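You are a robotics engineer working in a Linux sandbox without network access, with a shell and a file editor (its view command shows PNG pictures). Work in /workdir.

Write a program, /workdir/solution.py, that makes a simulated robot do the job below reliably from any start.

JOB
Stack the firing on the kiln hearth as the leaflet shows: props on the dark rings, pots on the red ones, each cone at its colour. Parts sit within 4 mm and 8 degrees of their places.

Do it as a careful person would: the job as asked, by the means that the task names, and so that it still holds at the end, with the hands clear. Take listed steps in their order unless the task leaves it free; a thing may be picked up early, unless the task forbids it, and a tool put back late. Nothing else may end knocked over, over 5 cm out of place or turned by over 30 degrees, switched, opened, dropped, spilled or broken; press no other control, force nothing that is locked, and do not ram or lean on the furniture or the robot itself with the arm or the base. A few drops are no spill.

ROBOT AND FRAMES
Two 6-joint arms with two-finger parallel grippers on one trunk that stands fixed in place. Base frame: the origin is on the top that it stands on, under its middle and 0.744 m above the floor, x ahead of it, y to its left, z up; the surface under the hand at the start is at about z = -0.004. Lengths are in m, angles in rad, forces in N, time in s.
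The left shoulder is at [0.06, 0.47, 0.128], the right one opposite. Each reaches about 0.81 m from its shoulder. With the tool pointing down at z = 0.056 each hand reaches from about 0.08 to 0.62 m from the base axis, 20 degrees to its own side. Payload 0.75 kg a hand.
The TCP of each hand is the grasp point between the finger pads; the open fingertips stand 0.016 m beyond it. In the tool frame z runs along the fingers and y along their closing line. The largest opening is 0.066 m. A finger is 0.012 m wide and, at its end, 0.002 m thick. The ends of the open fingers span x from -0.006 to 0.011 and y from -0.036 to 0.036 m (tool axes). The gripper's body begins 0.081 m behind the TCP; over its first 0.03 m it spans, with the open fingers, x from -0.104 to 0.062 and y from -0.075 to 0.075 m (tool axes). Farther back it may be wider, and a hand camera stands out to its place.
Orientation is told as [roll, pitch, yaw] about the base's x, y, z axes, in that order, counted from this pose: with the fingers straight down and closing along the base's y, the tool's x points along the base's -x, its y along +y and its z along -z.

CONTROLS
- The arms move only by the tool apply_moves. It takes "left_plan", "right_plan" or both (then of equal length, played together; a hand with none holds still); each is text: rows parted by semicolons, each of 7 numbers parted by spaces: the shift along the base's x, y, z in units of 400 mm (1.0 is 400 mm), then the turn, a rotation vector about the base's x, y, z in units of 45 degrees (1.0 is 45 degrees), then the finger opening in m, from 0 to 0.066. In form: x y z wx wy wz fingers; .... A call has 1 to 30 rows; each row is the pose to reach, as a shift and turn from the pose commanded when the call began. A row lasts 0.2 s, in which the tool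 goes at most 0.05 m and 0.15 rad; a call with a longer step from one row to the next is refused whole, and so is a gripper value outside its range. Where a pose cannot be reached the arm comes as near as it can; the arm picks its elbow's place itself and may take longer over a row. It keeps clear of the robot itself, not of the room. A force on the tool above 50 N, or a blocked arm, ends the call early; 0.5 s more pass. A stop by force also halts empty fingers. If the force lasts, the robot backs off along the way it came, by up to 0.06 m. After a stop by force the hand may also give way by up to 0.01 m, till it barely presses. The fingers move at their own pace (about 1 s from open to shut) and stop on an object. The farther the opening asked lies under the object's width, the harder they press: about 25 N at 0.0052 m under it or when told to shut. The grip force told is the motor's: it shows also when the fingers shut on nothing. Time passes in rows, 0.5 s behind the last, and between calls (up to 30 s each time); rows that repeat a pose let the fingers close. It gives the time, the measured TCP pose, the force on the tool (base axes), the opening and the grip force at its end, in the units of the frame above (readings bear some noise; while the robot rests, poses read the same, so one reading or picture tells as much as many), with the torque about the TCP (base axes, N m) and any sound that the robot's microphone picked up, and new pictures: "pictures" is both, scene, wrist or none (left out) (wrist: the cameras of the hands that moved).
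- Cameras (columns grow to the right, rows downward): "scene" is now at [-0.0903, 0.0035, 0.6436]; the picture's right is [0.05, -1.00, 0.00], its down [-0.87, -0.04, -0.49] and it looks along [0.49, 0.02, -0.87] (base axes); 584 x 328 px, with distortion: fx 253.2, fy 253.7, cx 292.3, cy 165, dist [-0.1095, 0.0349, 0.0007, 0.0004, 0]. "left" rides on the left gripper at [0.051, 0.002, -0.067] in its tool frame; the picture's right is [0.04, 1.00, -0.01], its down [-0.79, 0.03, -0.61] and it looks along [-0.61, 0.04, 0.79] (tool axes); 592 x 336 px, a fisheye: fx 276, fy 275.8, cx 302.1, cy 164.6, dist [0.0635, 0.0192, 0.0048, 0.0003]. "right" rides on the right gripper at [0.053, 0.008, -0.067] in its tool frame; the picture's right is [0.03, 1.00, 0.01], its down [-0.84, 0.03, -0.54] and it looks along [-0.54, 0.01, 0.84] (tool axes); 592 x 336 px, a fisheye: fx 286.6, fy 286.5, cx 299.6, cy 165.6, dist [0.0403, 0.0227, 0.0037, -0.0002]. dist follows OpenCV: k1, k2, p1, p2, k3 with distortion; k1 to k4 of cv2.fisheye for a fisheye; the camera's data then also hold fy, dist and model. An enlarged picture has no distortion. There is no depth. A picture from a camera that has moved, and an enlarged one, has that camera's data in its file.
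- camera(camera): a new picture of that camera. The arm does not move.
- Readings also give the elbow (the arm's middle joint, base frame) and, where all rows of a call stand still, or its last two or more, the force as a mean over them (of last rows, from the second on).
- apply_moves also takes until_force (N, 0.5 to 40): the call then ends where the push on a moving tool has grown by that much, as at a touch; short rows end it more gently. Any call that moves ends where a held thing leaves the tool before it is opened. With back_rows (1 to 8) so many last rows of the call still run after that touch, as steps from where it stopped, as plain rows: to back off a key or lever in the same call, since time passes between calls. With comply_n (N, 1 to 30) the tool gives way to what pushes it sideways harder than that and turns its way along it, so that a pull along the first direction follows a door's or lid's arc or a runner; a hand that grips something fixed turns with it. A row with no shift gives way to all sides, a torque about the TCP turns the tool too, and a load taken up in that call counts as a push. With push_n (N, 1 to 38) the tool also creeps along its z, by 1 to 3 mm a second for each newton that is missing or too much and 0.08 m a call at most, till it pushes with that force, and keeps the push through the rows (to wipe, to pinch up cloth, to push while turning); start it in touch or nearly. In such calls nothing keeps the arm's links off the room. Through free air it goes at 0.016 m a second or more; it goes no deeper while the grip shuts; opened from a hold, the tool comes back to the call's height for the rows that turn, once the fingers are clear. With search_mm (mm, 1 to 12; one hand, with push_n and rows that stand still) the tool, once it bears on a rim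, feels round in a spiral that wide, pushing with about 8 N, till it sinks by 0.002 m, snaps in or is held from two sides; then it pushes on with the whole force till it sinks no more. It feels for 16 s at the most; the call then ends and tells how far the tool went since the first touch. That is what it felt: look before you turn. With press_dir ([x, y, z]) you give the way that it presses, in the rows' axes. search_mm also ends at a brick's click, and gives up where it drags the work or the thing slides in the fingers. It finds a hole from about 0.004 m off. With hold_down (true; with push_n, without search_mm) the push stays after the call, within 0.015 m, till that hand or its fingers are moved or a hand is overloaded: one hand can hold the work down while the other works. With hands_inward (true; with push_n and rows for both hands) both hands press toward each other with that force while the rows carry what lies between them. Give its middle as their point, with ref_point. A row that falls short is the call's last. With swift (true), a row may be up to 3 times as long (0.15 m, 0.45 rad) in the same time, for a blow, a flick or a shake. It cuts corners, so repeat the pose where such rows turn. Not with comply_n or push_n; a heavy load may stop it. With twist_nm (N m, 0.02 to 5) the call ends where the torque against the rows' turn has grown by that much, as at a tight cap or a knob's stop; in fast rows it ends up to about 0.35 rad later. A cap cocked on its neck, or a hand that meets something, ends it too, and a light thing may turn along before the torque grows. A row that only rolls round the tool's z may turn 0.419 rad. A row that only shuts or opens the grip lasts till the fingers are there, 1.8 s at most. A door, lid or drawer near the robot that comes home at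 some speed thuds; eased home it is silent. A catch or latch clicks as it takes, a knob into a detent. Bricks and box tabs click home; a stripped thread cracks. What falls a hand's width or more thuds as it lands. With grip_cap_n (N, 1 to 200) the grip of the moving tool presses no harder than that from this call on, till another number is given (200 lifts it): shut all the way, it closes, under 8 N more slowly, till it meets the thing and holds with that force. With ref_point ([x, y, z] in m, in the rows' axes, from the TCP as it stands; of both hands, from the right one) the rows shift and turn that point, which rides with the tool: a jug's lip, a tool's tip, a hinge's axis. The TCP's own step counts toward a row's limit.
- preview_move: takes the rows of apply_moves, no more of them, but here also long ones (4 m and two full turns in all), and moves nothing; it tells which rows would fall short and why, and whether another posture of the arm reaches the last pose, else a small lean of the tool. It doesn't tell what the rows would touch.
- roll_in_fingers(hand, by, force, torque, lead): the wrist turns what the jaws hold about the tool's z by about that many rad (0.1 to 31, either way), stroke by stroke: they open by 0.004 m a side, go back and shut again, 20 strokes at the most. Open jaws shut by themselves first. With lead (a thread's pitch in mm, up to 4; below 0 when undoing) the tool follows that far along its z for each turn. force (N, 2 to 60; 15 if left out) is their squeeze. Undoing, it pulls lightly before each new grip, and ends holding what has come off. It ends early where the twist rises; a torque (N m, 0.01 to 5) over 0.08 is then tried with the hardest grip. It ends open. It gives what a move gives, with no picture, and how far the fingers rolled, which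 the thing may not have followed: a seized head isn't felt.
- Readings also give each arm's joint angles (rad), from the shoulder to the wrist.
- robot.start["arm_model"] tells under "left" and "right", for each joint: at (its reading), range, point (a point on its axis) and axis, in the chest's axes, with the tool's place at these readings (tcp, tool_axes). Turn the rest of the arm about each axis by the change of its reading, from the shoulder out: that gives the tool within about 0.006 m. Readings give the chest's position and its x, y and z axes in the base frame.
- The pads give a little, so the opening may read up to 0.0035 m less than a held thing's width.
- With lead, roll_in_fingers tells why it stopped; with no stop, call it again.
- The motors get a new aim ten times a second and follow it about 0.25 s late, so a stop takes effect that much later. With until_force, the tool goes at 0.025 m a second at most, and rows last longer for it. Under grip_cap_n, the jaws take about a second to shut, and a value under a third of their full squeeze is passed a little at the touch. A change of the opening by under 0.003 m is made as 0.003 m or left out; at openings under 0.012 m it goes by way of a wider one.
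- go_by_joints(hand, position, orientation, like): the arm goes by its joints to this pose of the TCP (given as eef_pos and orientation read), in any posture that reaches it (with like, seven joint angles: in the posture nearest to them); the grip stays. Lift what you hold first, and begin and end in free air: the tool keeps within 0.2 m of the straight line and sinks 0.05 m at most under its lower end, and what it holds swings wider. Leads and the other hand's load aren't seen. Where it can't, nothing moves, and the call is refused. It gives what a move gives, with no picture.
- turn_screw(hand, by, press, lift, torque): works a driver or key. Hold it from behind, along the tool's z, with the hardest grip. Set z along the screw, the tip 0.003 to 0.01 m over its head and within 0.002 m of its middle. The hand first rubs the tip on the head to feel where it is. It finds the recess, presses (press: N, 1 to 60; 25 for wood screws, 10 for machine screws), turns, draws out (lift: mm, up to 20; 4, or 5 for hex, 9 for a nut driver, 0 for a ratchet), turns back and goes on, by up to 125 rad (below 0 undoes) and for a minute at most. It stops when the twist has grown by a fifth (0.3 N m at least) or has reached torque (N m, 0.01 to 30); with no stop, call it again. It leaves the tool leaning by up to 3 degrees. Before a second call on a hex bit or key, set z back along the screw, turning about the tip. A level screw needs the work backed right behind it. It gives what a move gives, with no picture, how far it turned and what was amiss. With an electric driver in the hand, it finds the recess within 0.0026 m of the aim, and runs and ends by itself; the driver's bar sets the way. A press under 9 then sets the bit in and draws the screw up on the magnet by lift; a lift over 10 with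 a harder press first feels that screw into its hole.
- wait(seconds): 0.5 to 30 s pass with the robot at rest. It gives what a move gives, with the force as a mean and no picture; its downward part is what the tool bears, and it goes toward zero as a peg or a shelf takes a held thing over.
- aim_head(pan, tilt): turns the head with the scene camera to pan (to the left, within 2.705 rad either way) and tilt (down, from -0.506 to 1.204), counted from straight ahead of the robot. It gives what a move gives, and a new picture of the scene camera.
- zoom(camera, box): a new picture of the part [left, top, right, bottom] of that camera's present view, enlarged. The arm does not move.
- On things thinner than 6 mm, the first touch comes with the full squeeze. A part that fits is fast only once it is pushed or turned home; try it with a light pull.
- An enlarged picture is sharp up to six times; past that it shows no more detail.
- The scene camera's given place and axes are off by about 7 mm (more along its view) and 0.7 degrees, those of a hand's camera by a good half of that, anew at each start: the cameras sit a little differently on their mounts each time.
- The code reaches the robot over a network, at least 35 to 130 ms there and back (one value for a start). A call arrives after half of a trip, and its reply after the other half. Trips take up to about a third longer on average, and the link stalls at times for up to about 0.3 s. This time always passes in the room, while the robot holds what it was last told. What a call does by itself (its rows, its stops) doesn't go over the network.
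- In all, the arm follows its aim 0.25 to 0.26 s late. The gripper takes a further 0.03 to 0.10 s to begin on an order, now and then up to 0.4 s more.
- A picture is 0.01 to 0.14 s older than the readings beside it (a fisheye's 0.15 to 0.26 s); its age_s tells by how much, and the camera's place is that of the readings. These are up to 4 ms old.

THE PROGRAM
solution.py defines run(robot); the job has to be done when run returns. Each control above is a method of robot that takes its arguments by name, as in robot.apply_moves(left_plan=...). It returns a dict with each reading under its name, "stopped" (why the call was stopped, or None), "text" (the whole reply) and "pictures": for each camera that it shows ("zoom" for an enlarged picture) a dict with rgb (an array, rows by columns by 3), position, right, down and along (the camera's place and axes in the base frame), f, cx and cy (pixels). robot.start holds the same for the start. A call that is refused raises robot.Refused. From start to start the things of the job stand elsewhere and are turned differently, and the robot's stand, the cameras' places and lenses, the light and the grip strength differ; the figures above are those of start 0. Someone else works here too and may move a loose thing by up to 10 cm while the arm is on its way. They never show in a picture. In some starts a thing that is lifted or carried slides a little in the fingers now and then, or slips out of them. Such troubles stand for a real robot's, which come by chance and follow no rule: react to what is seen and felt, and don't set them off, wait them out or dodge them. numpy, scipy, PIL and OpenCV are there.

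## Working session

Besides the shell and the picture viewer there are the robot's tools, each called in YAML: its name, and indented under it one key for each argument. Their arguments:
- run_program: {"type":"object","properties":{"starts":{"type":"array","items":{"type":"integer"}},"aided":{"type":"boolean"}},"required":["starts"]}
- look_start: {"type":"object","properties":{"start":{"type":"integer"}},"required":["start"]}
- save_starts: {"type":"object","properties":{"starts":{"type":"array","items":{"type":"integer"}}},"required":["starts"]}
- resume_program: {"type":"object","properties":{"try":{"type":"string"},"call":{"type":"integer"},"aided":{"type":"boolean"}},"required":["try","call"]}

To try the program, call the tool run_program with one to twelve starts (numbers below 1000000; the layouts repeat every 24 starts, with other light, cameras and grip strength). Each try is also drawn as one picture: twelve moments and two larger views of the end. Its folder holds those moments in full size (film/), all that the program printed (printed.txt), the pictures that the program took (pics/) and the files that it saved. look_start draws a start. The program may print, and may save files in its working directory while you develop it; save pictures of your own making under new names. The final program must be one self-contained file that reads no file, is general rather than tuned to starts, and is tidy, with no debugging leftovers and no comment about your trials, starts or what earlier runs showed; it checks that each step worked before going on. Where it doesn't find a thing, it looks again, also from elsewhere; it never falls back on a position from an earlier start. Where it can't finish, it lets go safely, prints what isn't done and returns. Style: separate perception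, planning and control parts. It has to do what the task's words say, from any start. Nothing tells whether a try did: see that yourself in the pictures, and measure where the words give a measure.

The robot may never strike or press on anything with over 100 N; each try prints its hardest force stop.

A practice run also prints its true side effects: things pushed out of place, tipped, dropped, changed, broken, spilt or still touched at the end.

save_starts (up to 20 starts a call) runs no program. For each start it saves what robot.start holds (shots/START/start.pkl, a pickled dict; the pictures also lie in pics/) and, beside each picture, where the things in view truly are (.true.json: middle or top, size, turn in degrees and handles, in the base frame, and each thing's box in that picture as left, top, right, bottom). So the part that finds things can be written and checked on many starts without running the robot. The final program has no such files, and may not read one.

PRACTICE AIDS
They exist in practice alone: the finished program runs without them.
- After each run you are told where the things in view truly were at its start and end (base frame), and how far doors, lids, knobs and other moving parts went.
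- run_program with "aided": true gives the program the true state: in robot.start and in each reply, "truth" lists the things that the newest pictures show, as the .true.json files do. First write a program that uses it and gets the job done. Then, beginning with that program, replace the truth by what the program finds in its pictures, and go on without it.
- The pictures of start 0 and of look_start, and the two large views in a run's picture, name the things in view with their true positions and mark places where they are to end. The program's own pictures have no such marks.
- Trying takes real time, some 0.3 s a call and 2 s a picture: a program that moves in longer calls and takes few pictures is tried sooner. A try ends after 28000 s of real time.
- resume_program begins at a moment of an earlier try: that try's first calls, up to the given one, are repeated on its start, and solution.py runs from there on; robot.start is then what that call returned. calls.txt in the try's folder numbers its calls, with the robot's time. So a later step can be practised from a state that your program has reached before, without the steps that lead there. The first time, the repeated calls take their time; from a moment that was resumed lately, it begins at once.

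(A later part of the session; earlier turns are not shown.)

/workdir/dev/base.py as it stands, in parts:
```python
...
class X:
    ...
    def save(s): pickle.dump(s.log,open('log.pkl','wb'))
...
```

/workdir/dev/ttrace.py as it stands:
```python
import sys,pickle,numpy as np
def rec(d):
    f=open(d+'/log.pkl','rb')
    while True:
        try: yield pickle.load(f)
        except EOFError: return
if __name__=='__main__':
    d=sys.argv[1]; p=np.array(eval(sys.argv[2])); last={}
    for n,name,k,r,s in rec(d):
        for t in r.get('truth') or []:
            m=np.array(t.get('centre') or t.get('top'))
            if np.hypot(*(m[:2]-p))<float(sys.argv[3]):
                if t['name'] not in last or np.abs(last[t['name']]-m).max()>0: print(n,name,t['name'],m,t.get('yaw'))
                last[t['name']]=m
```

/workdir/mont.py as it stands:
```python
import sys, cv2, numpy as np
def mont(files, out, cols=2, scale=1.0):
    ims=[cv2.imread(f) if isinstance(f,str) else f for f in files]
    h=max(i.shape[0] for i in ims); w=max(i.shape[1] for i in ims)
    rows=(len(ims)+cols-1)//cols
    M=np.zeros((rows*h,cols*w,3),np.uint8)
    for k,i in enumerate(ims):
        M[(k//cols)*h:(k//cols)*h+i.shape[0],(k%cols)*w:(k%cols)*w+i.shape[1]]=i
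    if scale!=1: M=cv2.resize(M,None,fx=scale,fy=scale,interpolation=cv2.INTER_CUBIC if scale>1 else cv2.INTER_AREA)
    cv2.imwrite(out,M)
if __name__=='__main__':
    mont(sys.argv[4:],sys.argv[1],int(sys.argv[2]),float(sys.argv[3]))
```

```bash
cd /workdir && cmp solution.py clean_039.py && echo same && cat last.sh && ls runs/039_start12 runs/039_start12/film && cat runs/039_start16/printed.txt && cat dev/final.py
```

```text
same
#!/bin/bash
# montage of the last scene zoom of each run
F=""; for r in "$@"; do F="$F $(ls $r/pics/*_zoom.png | awk -F/ '{split($NF,a,"_"); print a[1]+0, $0}' | sort -n | tail -2 | head -1 | cut -d' ' -f2)"; done
python3 mont.py /tmp/s.png 3 0.8 $F
runs/039_start12:
calls.txt
film
film.png
pics
printed.txt
solution.py

runs/039_start12/film:
00_0s.png
01_55s.png
02_95s.png
03_157s.png
04_223s.png
05_311s.png
06_440s.png
07_603s.png
08_785s.png
09_970s.png
10_1139s.png
11_1295s.png
Setback: the cup is not where it was.
Setback: the vase is not to be seen in the fingers.
The firing is stacked.
# true end misfits from the truth in an aided log: fit hearth pose+scale to the program's own model, report per part
import sys; sys.path.insert(0,'/workdir/dev')
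from ttrace import rec
import numpy as np
from scipy.optimize import least_squares
P=[(-102,44),(-102,-44),(102,0)]
S={'short prop':P,'tall prop':P,'tasting cup':[(-38,36),(38,36),(-38,-36),(38,-36)],'bud vase':[(-63,0),(63,0)],'beige kiln shelf':[(0,0)],'grey kiln shelf':[(0,0)],'salt jar':[(74.3,0)],'salt jar lid':[(74.3,0)],'cone plaque':[(-80.2,0)],'orange cone':[(-80.2,34)],'purple cone':[(-80.2,0)],'yellow cone':[(-80.2,-34)]}
for d in sys.argv[1:]:
    R=list(rec(d)); s=R[-1][4]; H=s['hearth']; sc=s['scale']; yaw=np.arctan2(H[1,0],H[0,0])
    def at(p,v): a=yaw+v[2]; c,n=np.cos(a),np.sin(a); return H[:2,3]*1000+v[:2]+sc*np.array([c*p[0]-n*p[1],n*p[0]+c*p[1]])
    last={}
    for n,name,k,r,_ in R:
        for t in r.get('truth') or []:
            if t['name'] in S and t['centre'][2]>H[2,3]+0.04:
                for p in S[t['name']]:
                    if np.hypot(*(at(p,np.zeros(3))-np.array(t['centre'][:2])*1000))<25: last[t['name'],p]=np.array(t['centre'][:2])*1000
    v=least_squares(lambda v:np.concatenate([at(p,v)-m for (k,p),m in last.items()]),np.zeros(3),loss='soft_l1').x
    e=sorted([(round(float(np.hypot(*(at(p,v)-m))),1),k) for (k,p),m in last.items()],reverse=True)
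    print(d[5:],len(e),e[:4])
```

```bash
cd /workdir; ls runs | tail -30
```

```text
034_start249
034_start250
034_start251
035_start264
035_start266
035_start267
035_start272
036_start147
036_start242
036_start267
037_start265
037_start267
037_start268
037_start269
037_start273
037_start291
038_start267
038_start271
039_start12
039_start13
039_start14
039_start15
039_start16
039_start17
039_start18
039_start19
039_start20
039_start21
039_start22
039_start23
```

```bash
cd /workdir && ./last.sh runs/039_start1[2-7] && cp /tmp/s.png /tmp/s1.png && ./last.sh runs/039_start1[89] runs/039_start2[0-3] && cp /tmp/s.png /tmp/s2.png; ls runs/039_start12/pics | tail -12; for i in $(seq 12 23); do echo "$i: $(tr '\n' '|' < runs/039_start$i/printed.txt)"; done
```

```text
880_zoom.json
880_zoom.png
882_zoom.json
882_zoom.png
894_zoom.json
894_zoom.png
896_zoom.json
896_zoom.png
911_zoom.json
911_zoom.png
912_zoom.json
912_zoom.png
12: The firing is stacked.|
13: Setback: the cup is not where it was.|The firing is stacked.|
14: Setback: the cup is not where it was.|The firing is stacked.|
15: The firing is stacked.|
16: Setback: the cup is not where it was.|Setback: the vase is not to be seen in the fingers.|The firing is stacked.|
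17: Setback: the cone holder is not where it was.|The firing is stacked.|
18: The firing is stacked.|
19: The firing is stacked.|
20: Setback: the short prop is not where it was.|The firing is stacked.|
21: The firing is stacked.|
22: Setback: the vase is not where it was.|The firing is stacked.|
23: Setback: the cone holder is not where it was.|The firing is stacked.|
```

View /workdir/runs/039_start16/film.png

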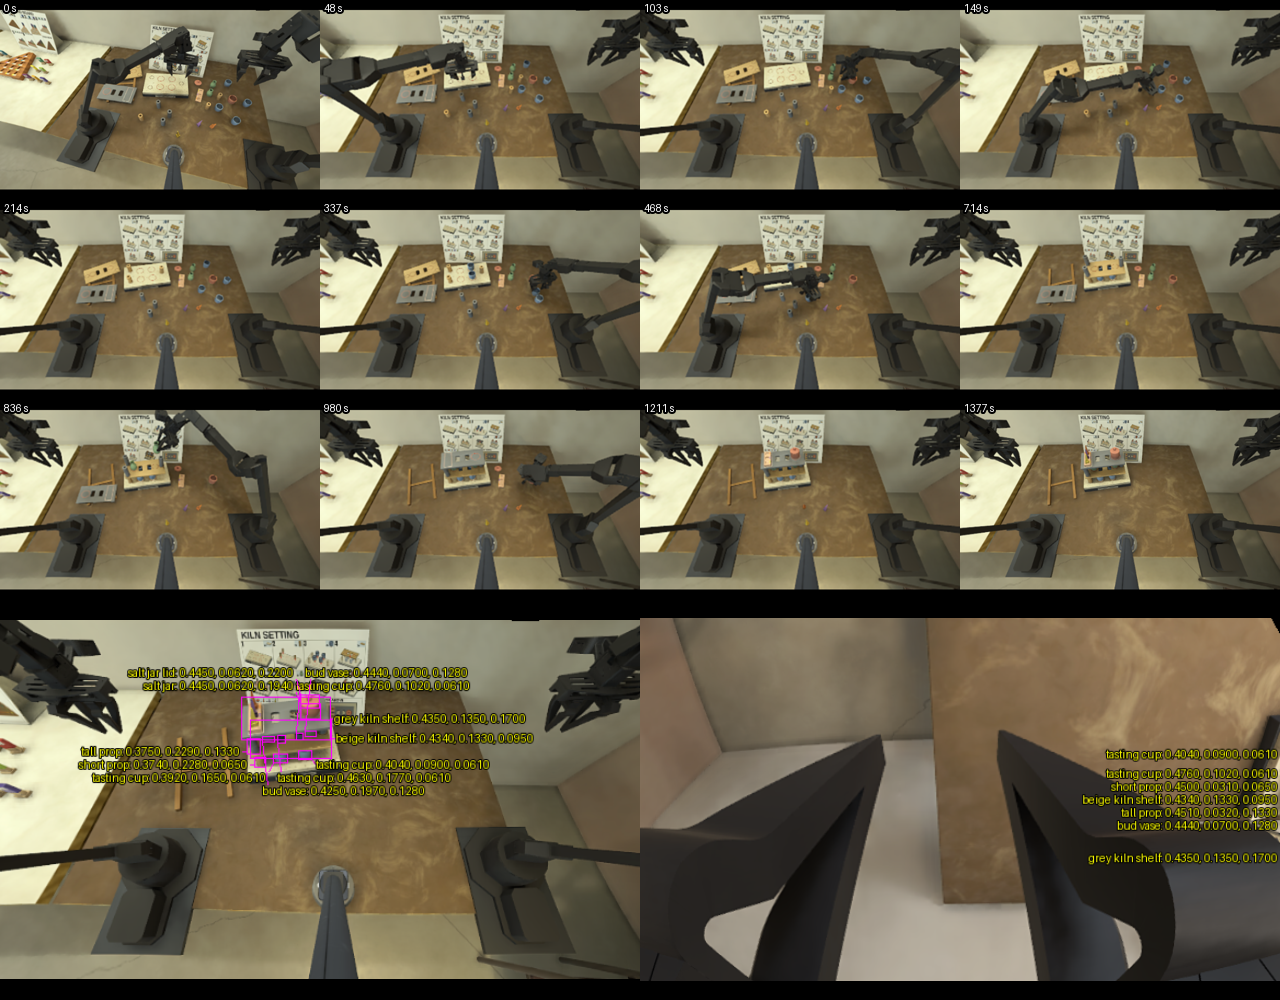

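View /tmp/s1.png

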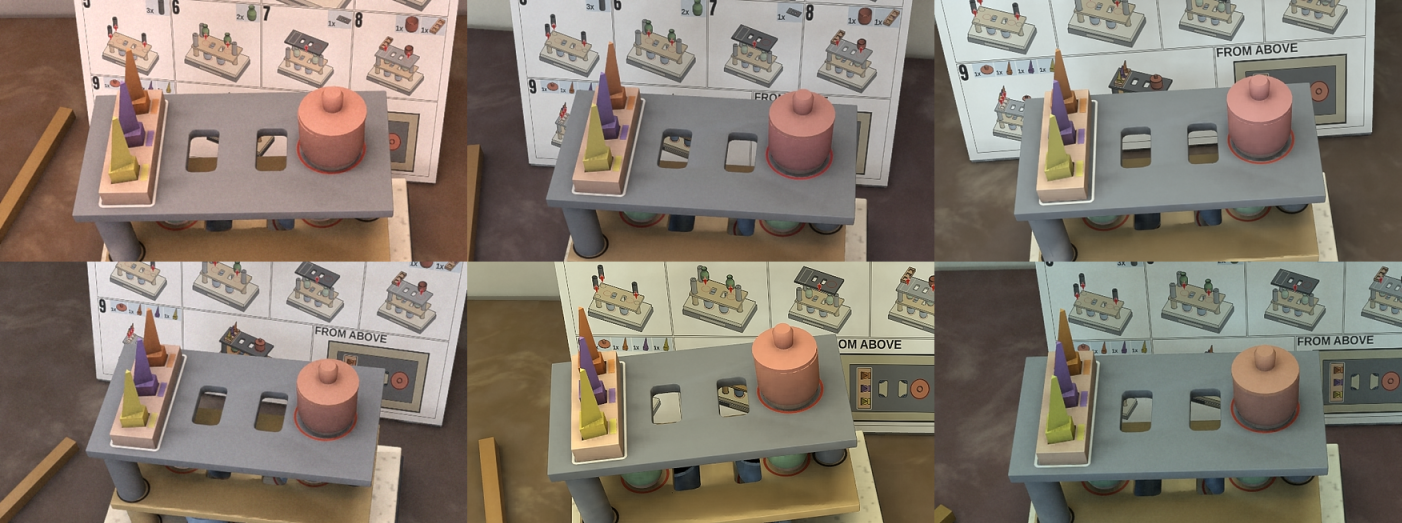

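View /tmp/s2.png

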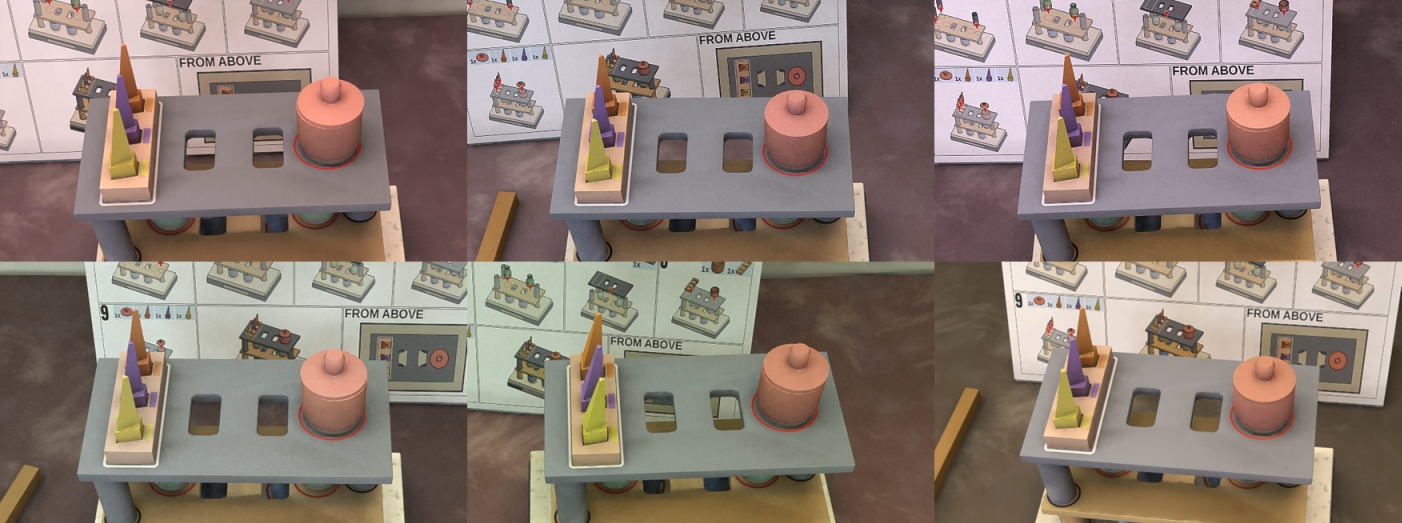

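```bash
cd /workdir && cat > /tmp/crop.py <<'E'
import glob,json,numpy as np
from PIL import Image,ImageDraw
ims=[]
for s in range(12,24):
    fs=sorted(glob.glob(f'runs/039_start{s}/pics/*_zoom.png'),key=lambda f:int(f.split('/')[-1].split('_')[0]))
    im=Image.open(fs[-2]).convert('RGB').crop((85,35,245,275)).resize((320,480),Image.LANCZOS)
    ImageDraw.Draw(im).text((4,4),str(s),fill=(0,0,255))
    ims.append(im)
W=Image.new('RGB',(320*6,960))
for i,im in enumerate(ims): W.paste(im,(320*(i%6),480*(i//6)))
W.save('/tmp/c.png')
E
python3 /tmp/crop.py; grep -n -i "cone" solution.py | head -60
```

```text
237:SHORT_PROP, TALL_PROP, JAR_TOP, LID_PLUG, CONE_FOOT = 50, 66, 38, 7, 16.2
303:def cone_shape(scale):
307:    foot = block(trapezium(18, 20, 13, 1.8), trapezium(18, 20, 13, CONE_FOOT))
308:    spike = block(triangle(-7.5, 8, 8.55, CONE_FOOT), triangle(5, 8.55, 2.05, 60))
344:HOLDER = Kind('cone holder', holder_shape, (-0.33, 0.16, 0.14), (6, 36))
345:CONES = (Kind('orange cone', cone_shape, (-0.68, 0.37, 0.52), (11, 18)),
346:         Kind('purple cone', cone_shape, (-0.77, 0.19, -0.34), (11, 18)),
347:         Kind('yellow cone', cone_shape, (-0.53, 0.07, 0.56), (11, 18)))
349:SMALL_KINDS = (CUP, VASE, JAR, LID, TALL, SHORT, HOLDER) + CONES
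376:            [Seat(kind, (*spot, SOCKET_FLOOR), holder) for kind, spot in zip(CONES, SOCKET_SPOTS)]]
1268:        """Give each socket of the holder to the cone of its tab's colour; in doubt, go by the leaflet."""
1270:            return np.sum(hues * [kind.colour[1:] for kind in kinds]) + 0.02 * (kinds == CONES)
1274:        for seat, kind in zip(self.steps[-1], max(permutations(CONES), key=agreement)):
1465:        spins = np.pi / 2 + all_round(24 if part.kind.round else 4 if part.kind in CONES else 2)
1468:        low = part.kind in CONES and part.fallen
1469:        height, lift, depth = (CONE_FOOT / 2, 0, 0.5) if low else (part.kind.grip[0], 5, 2.5)
1492:        at_ledge = part.kind in CONES and foot > self.world.table + 0.1
1598:        if part.kind in CONES and self.world.ledges():
1626:        A cone that lies on the table has to wait for the top shelf."""
1629:            due = part.fallen and (part.kind not in CONES or self.world.ledges())
2277:        if seats[0].kind in CONES and len(seats) == len(CONES):
```

View /tmp/c.png

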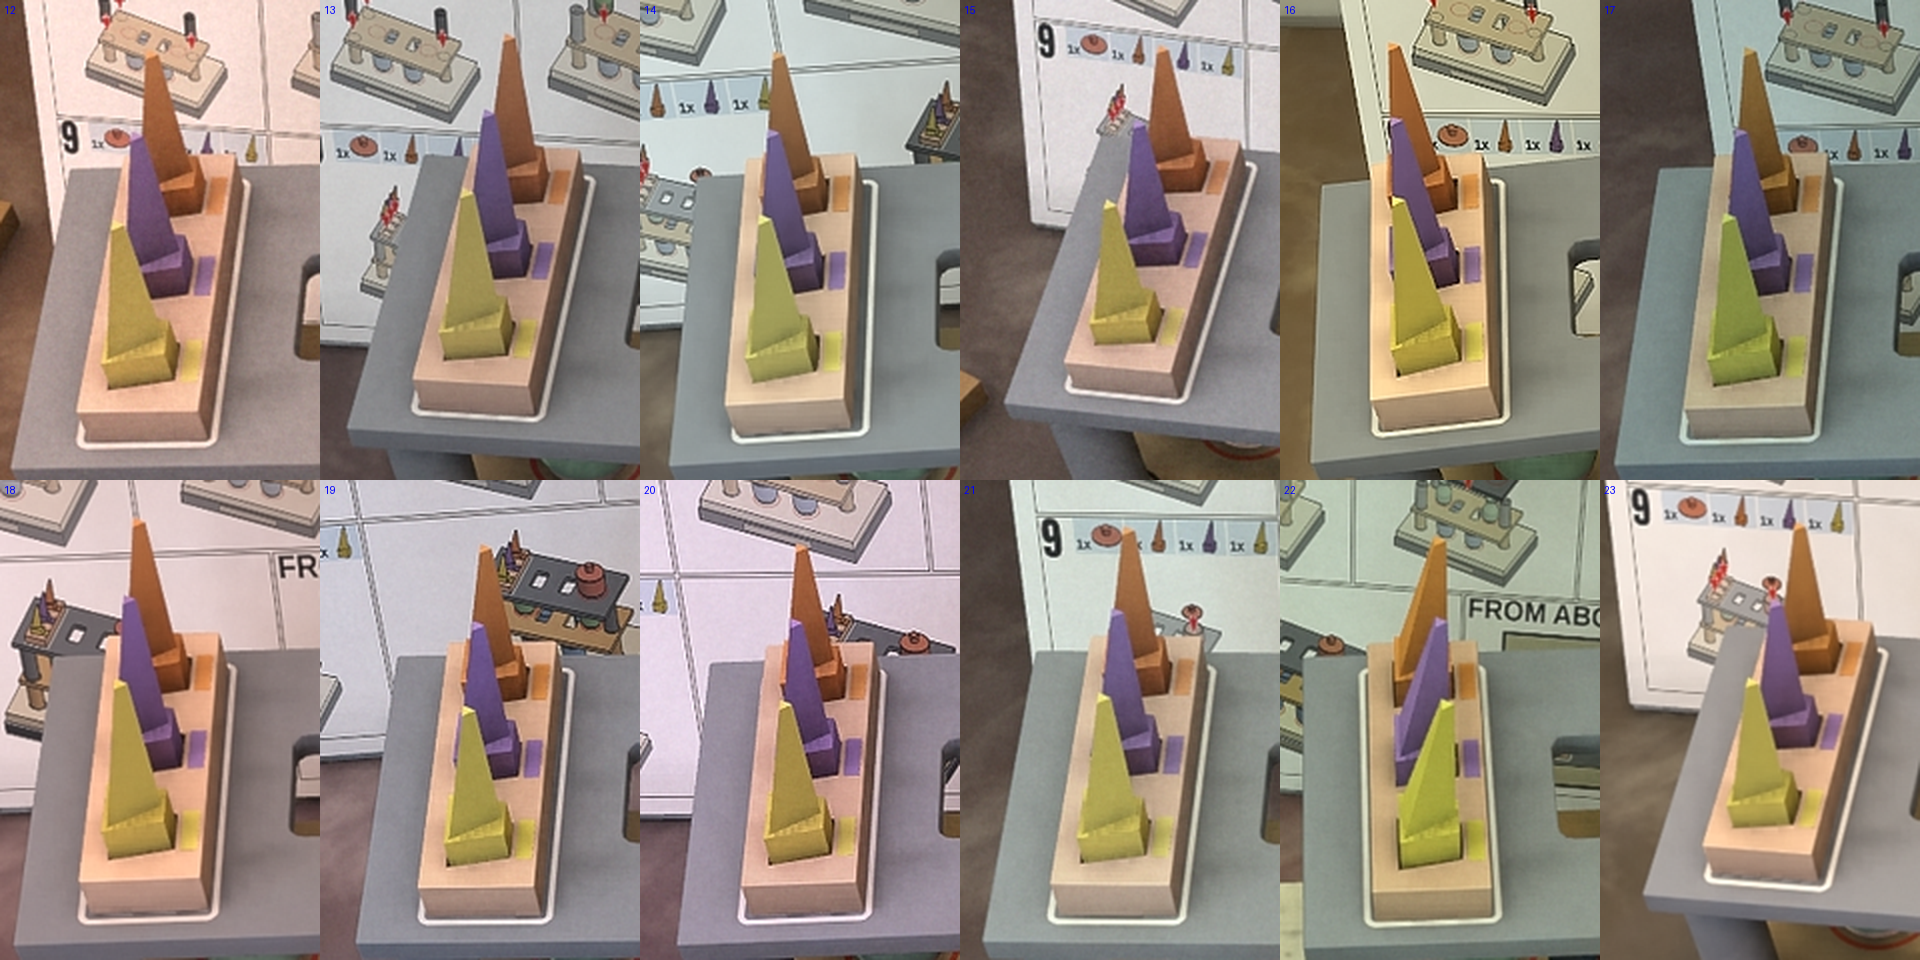

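```bash
cd /workdir && ls runs/039_start16/pics | sed 's/^[0-9]*_//' | sort | uniq -c; head -5 runs/039_start16/calls.txt; wc -l runs/039_start16/calls.txt; cat runs/039_start16/pics/$(ls runs/039_start16/pics | grep json | sort -n | tail -1); echo; find . -newer clean_039.py -type f -not -path './runs/*/pics/*' -not -path './runs/*/film/*' | head -60; grep -n "not to be seen in the fingers" -B32 -A25 solution.py
```

```text
      1 left.json
      1 left.png
      1 right.json
      1 right.png
      3 scene.json
      3 scene.png
    213 zoom.json
    213 zoom.png
1 2.1 s go_by_joints
2 4.0 s go_by_joints
3 5.2 s aim_head
4 5.3 s camera
5 5.4 s zoom
922 runs/039_start16/calls.txt
{"position": [-0.0916, -0.0001, 0.6423], "right": [-0.0011, -1.0, 0.0], "down": [-0.8816, 0.001, -0.472], "along": [0.472, -0.0005, -0.8816], "f": 290.3, "cx": 290.3, "cy": 162.7, "age_s": 0.046}
./runs/039_start12/solution.py
./runs/039_start12/printed.txt
./runs/039_start20/solution.py
./runs/039_start20/printed.txt
./runs/039_start16/solution.py
./runs/039_start16/printed.txt
./runs/039_start15/solution.py
./runs/039_start15/printed.txt
./runs/039_start22/solution.py
./runs/039_start22/printed.txt
./runs/039_start17/solution.py
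./runs/039_start17/printed.txt
./runs/039_start19/solution.py
./runs/039_start19/printed.txt
./runs/039_start14/solution.py
./runs/039_start14/printed.txt
./runs/039_start23/solution.py
./runs/039_start23/printed.txt
./runs/039_start18/solution.py
./runs/039_start18/printed.txt
./runs/039_start13/solution.py
./runs/039_start13/printed.txt
./runs/039_start21/solution.py
./runs/039_start21/printed.txt
2041-        arm = self.arm
2042-        arm.opening = self.planner.opening(part)
2043-        self.travel(backed(part.pose @ grip, STAND_OFF))
2044-        self.spot(part, 0.012)
2045-        self.close_in = True
2046-        for slack in (2.5 * MM, 3.5 * MM, 4.5 * MM):
2047-            arm.reach(backed(part.pose @ grip, 0.3 * STAND_OFF))
2048-            self.spot(part, 0.004)
2049-            hand = part.pose @ grip
2050-            if length(arm.steer(PINCH, apply(hand, PINCH), hand[:3, 2], 1.5 * MM)) < slack:
2051-                break
2052-        else:
2053-            raise Trouble(f'the fingers do not get around the {part.kind.name}')
2054-        arm.relax()
2055-        held = inverse(arm.hand) @ part.pose
2056-        held[1, 3] -= apply(held @ grip, PINCH)[1]
2057-        arm.spread(0)
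2058-        if abs(arm.gap - self.planner.width(part)) > 5 * MM:
2059-            raise Trouble(f'the fingers did not shut on the {part.kind.name}')
2060-        self.part, self.grip, arm.laden = part, inverse(held), part.kind in SHELVES
2061-        arm.reach(shifted(arm.hand, HOVER * UP))
2062-
2063-    def inspect(self, goal, base):
2064-        """See how the part is held over its goal; returns the goal as it is seen."""
2065-        arm, part = self.arm, self.part
2066-        part.pose = arm.hand @ inverse(self.grip)
2067-        if not arm.holds:
2068-            raise Trouble(f'the {part.kind.name} has slipped out')
2069-        shown = [part, replace(part, pose=goal)] + ([base] if base and base.kind in SMALL_KINDS else [])
2070-        view = arm.look(outline_points(shown), 0.025)
2071-        seen = self.finder(view, part).held(part, arm.hand)
2072-        if seen.score < 0.5:
2073:            raise Trouble(f'the {part.kind.name} is not to be seen in the fingers')
2074-        part.pose, self.grip = seen.pose, inverse(seen.pose) @ arm.hand
2075-        if base:
2076-            return self.finder(view, base).displacement(base, goal[:3, 3])[0] @ goal
2077-        return goal
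2078-
2079-    def place(self, goal, base):
2080-        """Put the part on a base, or into it; without a base, on the table."""
2081-        arm, part = self.arm, self.part
2082-        depth = {HOLDER: HOLDER_TOP - SOCKET_FLOOR, JAR: LID_PLUG}.get(base and base.kind, 0) * MM * self.world.scale
2083-        tolerance = 0.6 * MM if depth else MM if base else 4 * MM
2084-        goal = self.planner.release(arm, part, self.grip, [goal])
2085-        self.travel(shifted(goal @ self.grip, (depth + HOVER) * UP))
2086-        aim = self.inspect(goal, base)
2087-        for slack in np.linspace(1.4, 2.3, 10) * tolerance:
2088-            arm.reach(shifted(aim @ self.grip, 0.014 * UP))
2089-            aim = self.inspect(goal, base)
2090-            left = arm.steer(inverse(self.grip)[:3, 3], aim[:3, 3], -UP, tolerance, depth)
2091-            if -left[2] < 3 * MM and (depth or length(left[:2]) < slack):
2092-                return self.let_go(goal)
2093-        raise Trouble(f'the {part.kind.name} does not go into its place')
2094-
2095-    def let_go(self, goal):
2096-        part, self.part = self.part, None
2097-        part.pose = goal
2098-        self.arm.spread(self.planner.opening(part))
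```

```bash
cd /workdir && sed -n 225,400p solution.py; cat dev/logs.py
```

```text
        pieces += [[rim[i], rim[i + 1], row[i + 1], row[i]][::order] for i in range(len(row) - 1)]
    return pieces


# The hearth and the shelves have x toward their single dark ring.
PROP_SPOTS = [(-102, 44), (-102, -44), (102, 0)]
CUP_SPOTS = [(-38, 36), (38, 36), (-38, -36), (38, -36)]
VASE_SPOTS = [(-63, 0), (63, 0)]
JAR_SPOT, HOLDER_SPOT = (74.3, 0), (-80.2, 0)
SOCKET_SPOTS = [(0, 34), (0, 0), (0, -34)]
HEARTH_TOP, SHELF_TOP, HOLDER_TOP, SOCKET_FLOOR, TAB_X = 45, 9, 13, 7.3, 13.65
LEDGE_SPOTS = list(product((-30, -5, 20), (-45, 45), [SHELF_TOP]))
SHORT_PROP, TALL_PROP, JAR_TOP, LID_PLUG, CONE_FOOT = 50, 66, 38, 7, 16.2
PAINT = 1.6
LEAFLET_LEAN = 30 * DEG


def rings(spots, radius, z):
    return [(circle(radius, z, x, y, 40), UP, PAINT) for x, y in spots]


def hearth_shape(scale):
    rim, top = rectangle(290.8, 170.6, HEARTH_TOP - 0.5), rectangle(289.8, 169.6, HEARTH_TOP)
    marks = rings(PROP_SPOTS, 14.6, HEARTH_TOP) + rings(CUP_SPOTS, 23, HEARTH_TOP)
    faces = walls(rim - 8 * UP, rim) + walls(rim, top) + [top]
    return Shape(faces, marks, block(rectangle(298, 178, 0), rim - 8 * UP), scale, 6)


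def shelf_shape(marks, scale):
    top = rectangle(238.7, 124.6, SHELF_TOP)
    slots = [rectangle(24.2, 44, SHELF_TOP, x) for x in (-27, 27)]
    inside = pierced(top, slots, 0) + [face for slot in slots for face in walls(slot, slot * [1, 1, 0])]
    borders = [(path, UP, 0) for path in slots + [top]]
    return Shape(block(top * [1, 1, 0], top)[:-1], marks + borders, inside, scale, 5)


def beige_shelf_shape(scale):
    return shelf_shape(rings(PROP_SPOTS, 14.6, SHELF_TOP) + rings(VASE_SPOTS, 20, SHELF_TOP), scale)


def grey_shelf_shape(scale):
    frame = (rectangle(40.3, 110, SHELF_TOP, *HOLDER_SPOT), UP, PAINT)
    return shelf_shape(rings([JAR_SPOT], 26, SHELF_TOP) + [frame], scale)


def prop_shape(height):
    return lambda scale: Shape(lathe([(0, 0), (13, 0.5), (13, height - 0.9), (5.8, height), (5.8, 1)]),
                               scale=scale)


def pot_shape(foot, profile, hollow):
    """A pot whose glaze begins at the first point of its profile."""
    glaze = circle(profile[0][0] + 0.05, profile[0][1])
    mark = (glaze, unit(unit(glaze * [1, 1, 0]) - 0.3 * UP), 0)
    return lambda scale: Shape(lathe([(0, 0), (foot, 0)] + profile), [mark],
                               lathe(profile[-1:] + hollow), scale, 2.5)


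cup_shape = pot_shape(16.1, [(18.7, 6), (21, 13.3), (22, 40), (18.5, 40), (18.3, 14)], [(13, 6), (0, 6)])
jar_shape = pot_shape(21, [(23.2, 5.6), (24.8, 10), (25, 38), (21, 38), (21, 10)], [(16, 6), (0, 6)])
vase_shape = pot_shape(14.6, [(17.5, 6.8), (18.8, 11.3), (19, 30), (11.1, 44.5), (10.3, 51.4), (13, 56),
                              (11.3, 58), (7, 48)], [(7, 8), (0, 8)])


def lid_shape(scale):
    return Shape(lathe([(0, LID_PLUG), (25, LID_PLUG), (25, 10), (7, 14), (8.2, 22), (6, 27), (0, 27)]),
                 plain=lathe([(0, 0), (19, 0), (19, LID_PLUG)]), scale=scale)


def holder_shape(scale):
    top = rectangle(36, 106, HOLDER_TOP)
    mouths, floors = ([trapezium(19.6, 21.6, 14.7, z, *spot) for spot in SOCKET_SPOTS[::-1]]
                      for z in (HOLDER_TOP, SOCKET_FLOOR))
    tabs = [rectangle(5.2, 16.1, HOLDER_TOP, TAB_X, y) for _, y in SOCKET_SPOTS]
    borders = [(path, UP, 0) for path in [top] + mouths + floors + tabs]
    return Shape(block(top * [1, 1, 0], top)[:-1], borders, pierced(top, mouths, 1), scale)


def cone_shape(scale):
    def triangle(back, front, half, z):
        return np.array([[back, -half, z], [front, 0, z], [back, half, z]])

    foot = block(trapezium(18, 20, 13, 1.8), trapezium(18, 20, 13, CONE_FOOT))
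    spike = block(triangle(-7.5, 8, 8.55, CONE_FOOT), triangle(5, 8.55, 2.05, 60))
    chamfer = block(trapezium(14.4, 15.6, 10, 0), trapezium(18, 20, 13, 1.8))
    return Shape(foot + spike, plain=chamfer, scale=scale, spacing=1.2)


def leaflet_shape(width):
    """The leaflet's board, which leans back toward its own +y."""
    slope = np.array([0, np.sin(LEAFLET_LEAN), np.cos(LEAFLET_LEAN)])
    face = np.array([[side * width / 2, 0, 0] + rise * slope
                     for side, rise in ((-1, 0), (1, 0), (1, 330), (-1, 330))])
    return Shape([], [(face, np.cross([1, 0, 0], slope), 0)], block(face + [0, 80, 0], face), spacing=4)


@dataclass(frozen=True, eq=False)
class Kind:
    """A sort of thing.

    colour: its colour features less those of the hearth's white top. grip: how high above its foot the
    fingertips take it, and how wide it is there along its x, in millimetres."""
    name: str
    build: object
    colour: tuple = (0, 0, 0)
    grip: tuple = None
    count: int = 1
    round: bool = False


HEARTH, LEAFLET, ROBOT = Kind('hearth', hearth_shape), Kind('leaflet', leaflet_shape), Kind('robot', None)
SHORT = Kind('short prop', prop_shape(SHORT_PROP), (-0.66, 0.15, 0.25), (30, 26), 3, True)
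TALL = Kind('tall prop', prop_shape(TALL_PROP), (-0.87, -0.02, -0.14), (42, 26), 3, True)
CUP = Kind('cup', cup_shape, (-0.91, -0.16, -0.35), (22, 43), 4, True)
VASE = Kind('vase', vase_shape, (-0.68, -0.18, 0.0), (21, 38), 2, True)
JAR = Kind('jar', jar_shape, (-0.98, 0.37, 0.19), (20, 50), 1, True)
LID = Kind('lid', lid_shape, (-0.42, 0.37, 0.22), (16, 16), 1, True)
BEIGE = Kind('beige shelf', beige_shelf_shape, (-0.27, 0.14, 0.27), (0.5, 30))
GREY = Kind('grey shelf', grey_shelf_shape, (-0.49, -0.03, -0.13), (0.5, 30))
HOLDER = Kind('cone holder', holder_shape, (-0.33, 0.16, 0.14), (6, 36))
CONES = (Kind('orange cone', cone_shape, (-0.68, 0.37, 0.52), (11, 18)),
         Kind('purple cone', cone_shape, (-0.77, 0.19, -0.34), (11, 18)),
         Kind('yellow cone', cone_shape, (-0.53, 0.07, 0.56), (11, 18)))
PROPS, SHELVES = (SHORT, TALL), (BEIGE, GREY)
SMALL_KINDS = (CUP, VASE, JAR, LID, TALL, SHORT, HOLDER) + CONES


@dataclass(eq=False)
class Seat:
    """The place for one part, in millimetres in the frame of its base: another seat, or the hearth.

    play tells how far off the part may sit; it is less for one that the part on top may yet nudge."""
    kind: Kind
    offset: tuple
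    base: object = None

    def __post_init__(self):
        self.play = (1.6 if self.kind in PROPS + (JAR, HOLDER) else 2.4) * MM


def leaflet_steps():
    """The seats of each step of the leaflet, in its order."""
    def seats(kind, spots, z, base=None):
        return [Seat(kind, (*spot, z), base) for spot in spots]

    beige = Seat(BEIGE, (0, 0, HEARTH_TOP + SHORT_PROP))
    grey = Seat(GREY, (0, 0, HEARTH_TOP + SHORT_PROP + SHELF_TOP + TALL_PROP))
    jar, holder = Seat(JAR, (*JAR_SPOT, SHELF_TOP), grey), Seat(HOLDER, (*HOLDER_SPOT, SHELF_TOP), grey)
    return [seats(SHORT, PROP_SPOTS, HEARTH_TOP), seats(CUP, CUP_SPOTS, HEARTH_TOP), [beige],
            seats(TALL, PROP_SPOTS, SHELF_TOP, beige), seats(VASE, VASE_SPOTS, SHELF_TOP, beige), [grey],
            [jar], [holder], [Seat(LID, (0, 0, JAR_TOP - LID_PLUG), jar)],
            [Seat(kind, (*spot, SOCKET_FLOOR), holder) for kind, spot in zip(CONES, SOCKET_SPOTS)]]


@dataclass(eq=False)
class Thing:
    """One thing, with the middle of its foot as its origin; score tells how well it was seen."""
    kind: Kind
    shape: Shape
    pose: np.ndarray
    score: float = 0.0

    @property
    def middle(self):
        return apply(self.pose, self.shape.middle)

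    @property
    def corners(self):
        return apply(self.pose, self.shape.hull)

    @property
    def fallen(self):
        return tilt_of(self.pose) > 15 * DEG

    def moved(self, step):
        """A copy shifted by step[:3] and turned about its middle by step[3:]."""
from dry import *
import glob,json
def load(run):
    f=open(f'/workdir/runs/{run}/log.pkl','rb'); L=[]
    while True:
        try: L.append(pickle.load(f))
        except EOFError: return L
def reading(r,h): return pose(r[h+'_eef_pos'],Rotation.from_euler('xyz',r[h+'_orientation']).as_matrix()@pointing(0,0))
def joints(r,h): s=1 if h=='left' else -1; return np.delete(r[h+'_joint angles'],2)*[-s,1,1,-s,1,-s]
def moves(L,h):
    side=1 if h=='left' else -1; K=Linkage(pose((0.06,side*0.47,0.128))); cmd=None; out=[]
    for n,name,k,r,_ in L:
        if name=='go_by_joints' and k['hand']==h: cmd=pose(k['position'],pointing(0,0))
        if name=='apply_moves' and h+'_plan' in k and cmd is not None:
            rows=np.array([[float(v) for v in x.split()] for x in k[h+'_plan'].split(';')]); C=np.array([nudged(cmd,x[:6]*([0.4]*3+[45*DEG]*3)) for x in rows]); cmd=C[-1]
            out.append(dict(n=n,c=K.angles(cmd),rows=K.angles(C),q=joints(r,h),e=K.angles(reading(r,h)),T=reading(r,h),F=K.hand(joints(r,h)),o=rows[-1,6],gap=r[h+'_opening'],r=r))
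            if r['stopped']: cmd=reading(r,h)
    return out
class Pic:
    def __init__(s,n,cam,meta,file,snap): s.n,s.cam,s.meta,s.file,s.snap=n,cam,meta,file,snap
    def view(s): return viewof(dict(s.meta,rgb=cv2.imread(s.file)[...,::-1].copy()))
def pics(run):
    Z=[x for x in load(run) if x[1]=='zoom']; F=sorted(glob.glob(f'/workdir/runs/{run}/pics/*_zoom.png'),key=lambda f:int(f.split('/')[-1].split('_')[0]))
    return [Pic(n,k['camera'],r['pictures']['zoom'],f,s) for (n,_,k,r,s),f in zip(Z,F)]
def survey(P,i=0,head=None):
    V=[p.view() for p in P[i:i+9]]; read=V[0].camera; down=inverse(read)@pose(read[:3,3],LOOKING_DOWN); head=read if head is None else head
    for v in V: v.camera=head
    x,y,z=head[:3,3]; return merge(V,head@down,750,np.array([y-0.7,x-0.85])/z,np.array([y+0.66,x+0.1])/z)
def surveys(P):
    """indices in P where a survey starts"""
    key=lambda p:(p.cam,round(p.meta['f']),round(p.meta['cx']),round(p.meta['cy']))
    return [i for i,p in enumerate(P) if key(p)==key(P[0])]
```

```bash
cd /workdir && awk '$2>700 && $2<960' runs/039_start16/calls.txt | grep -n zoom | awk -F: '{print $2}' | tr '\n' ';'; echo; python3 - <<'E'
import glob
from PIL import Image,ImageDraw
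calls={int(l.split()[0]):float(l.split()[1]) for l in open('runs/039_start16/calls.txt')}
fs=sorted(glob.glob('runs/039_start16/pics/*_zoom.png'),key=lambda f:int(f.split('/')[-1].split('_')[0]))
sel=[f for f in fs if 700<calls.get(int(f.split('/')[-1].split('_')[0]),0)<900]
print(len(sel))
cols=8; W=Image.new('RGB',(240*cols,240*((len(sel)+cols-1)//cols)))
for i,f in enumerate(sel):
    im=Image.open(f).convert('RGB'); im.thumbnail((240,240)); ImageDraw.Draw(im).text((4,4),f.split('/')[-1],fill=(255,0,0)); W.paste(im,(240*(i%cols),240*(i//cols)))
W.save('/tmp/v.png')
E
```

```text
473 713.7 s zoom;474 714.1 s zoom;476 720.9 s zoom;478 723.3 s zoom;490 739.9 s zoom;492 741.6 s zoom;507 763.0 s zoom;508 763.1 s zoom;511 771.0 s zoom;513 773.3 s zoom;524 788.3 s zoom;526 789.9 s zoom;534 803.5 s zoom;535 804.0 s zoom;537 810.1 s zoom;539 812.4 s zoom;545 818.4 s zoom;561 840.4 s zoom;563 843.8 s zoom;580 876.3 s zoom;581 876.4 s zoom;582 876.5 s zoom;583 876.6 s zoom;584 876.7 s zoom;585 876.8 s zoom;586 876.9 s zoom;587 877.0 s zoom;588 877.1 s zoom;589 878.6 s zoom;590 879.1 s zoom;593 885.6 s zoom;595 887.9 s zoom;606 902.7 s zoom;608 904.6 s zoom;617 919.6 s zoom;618 920.2 s zoom;620 923.2 s zoom;622 925.5 s zoom;635 946.9 s zoom;637 949.0 s zoom;
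25
```

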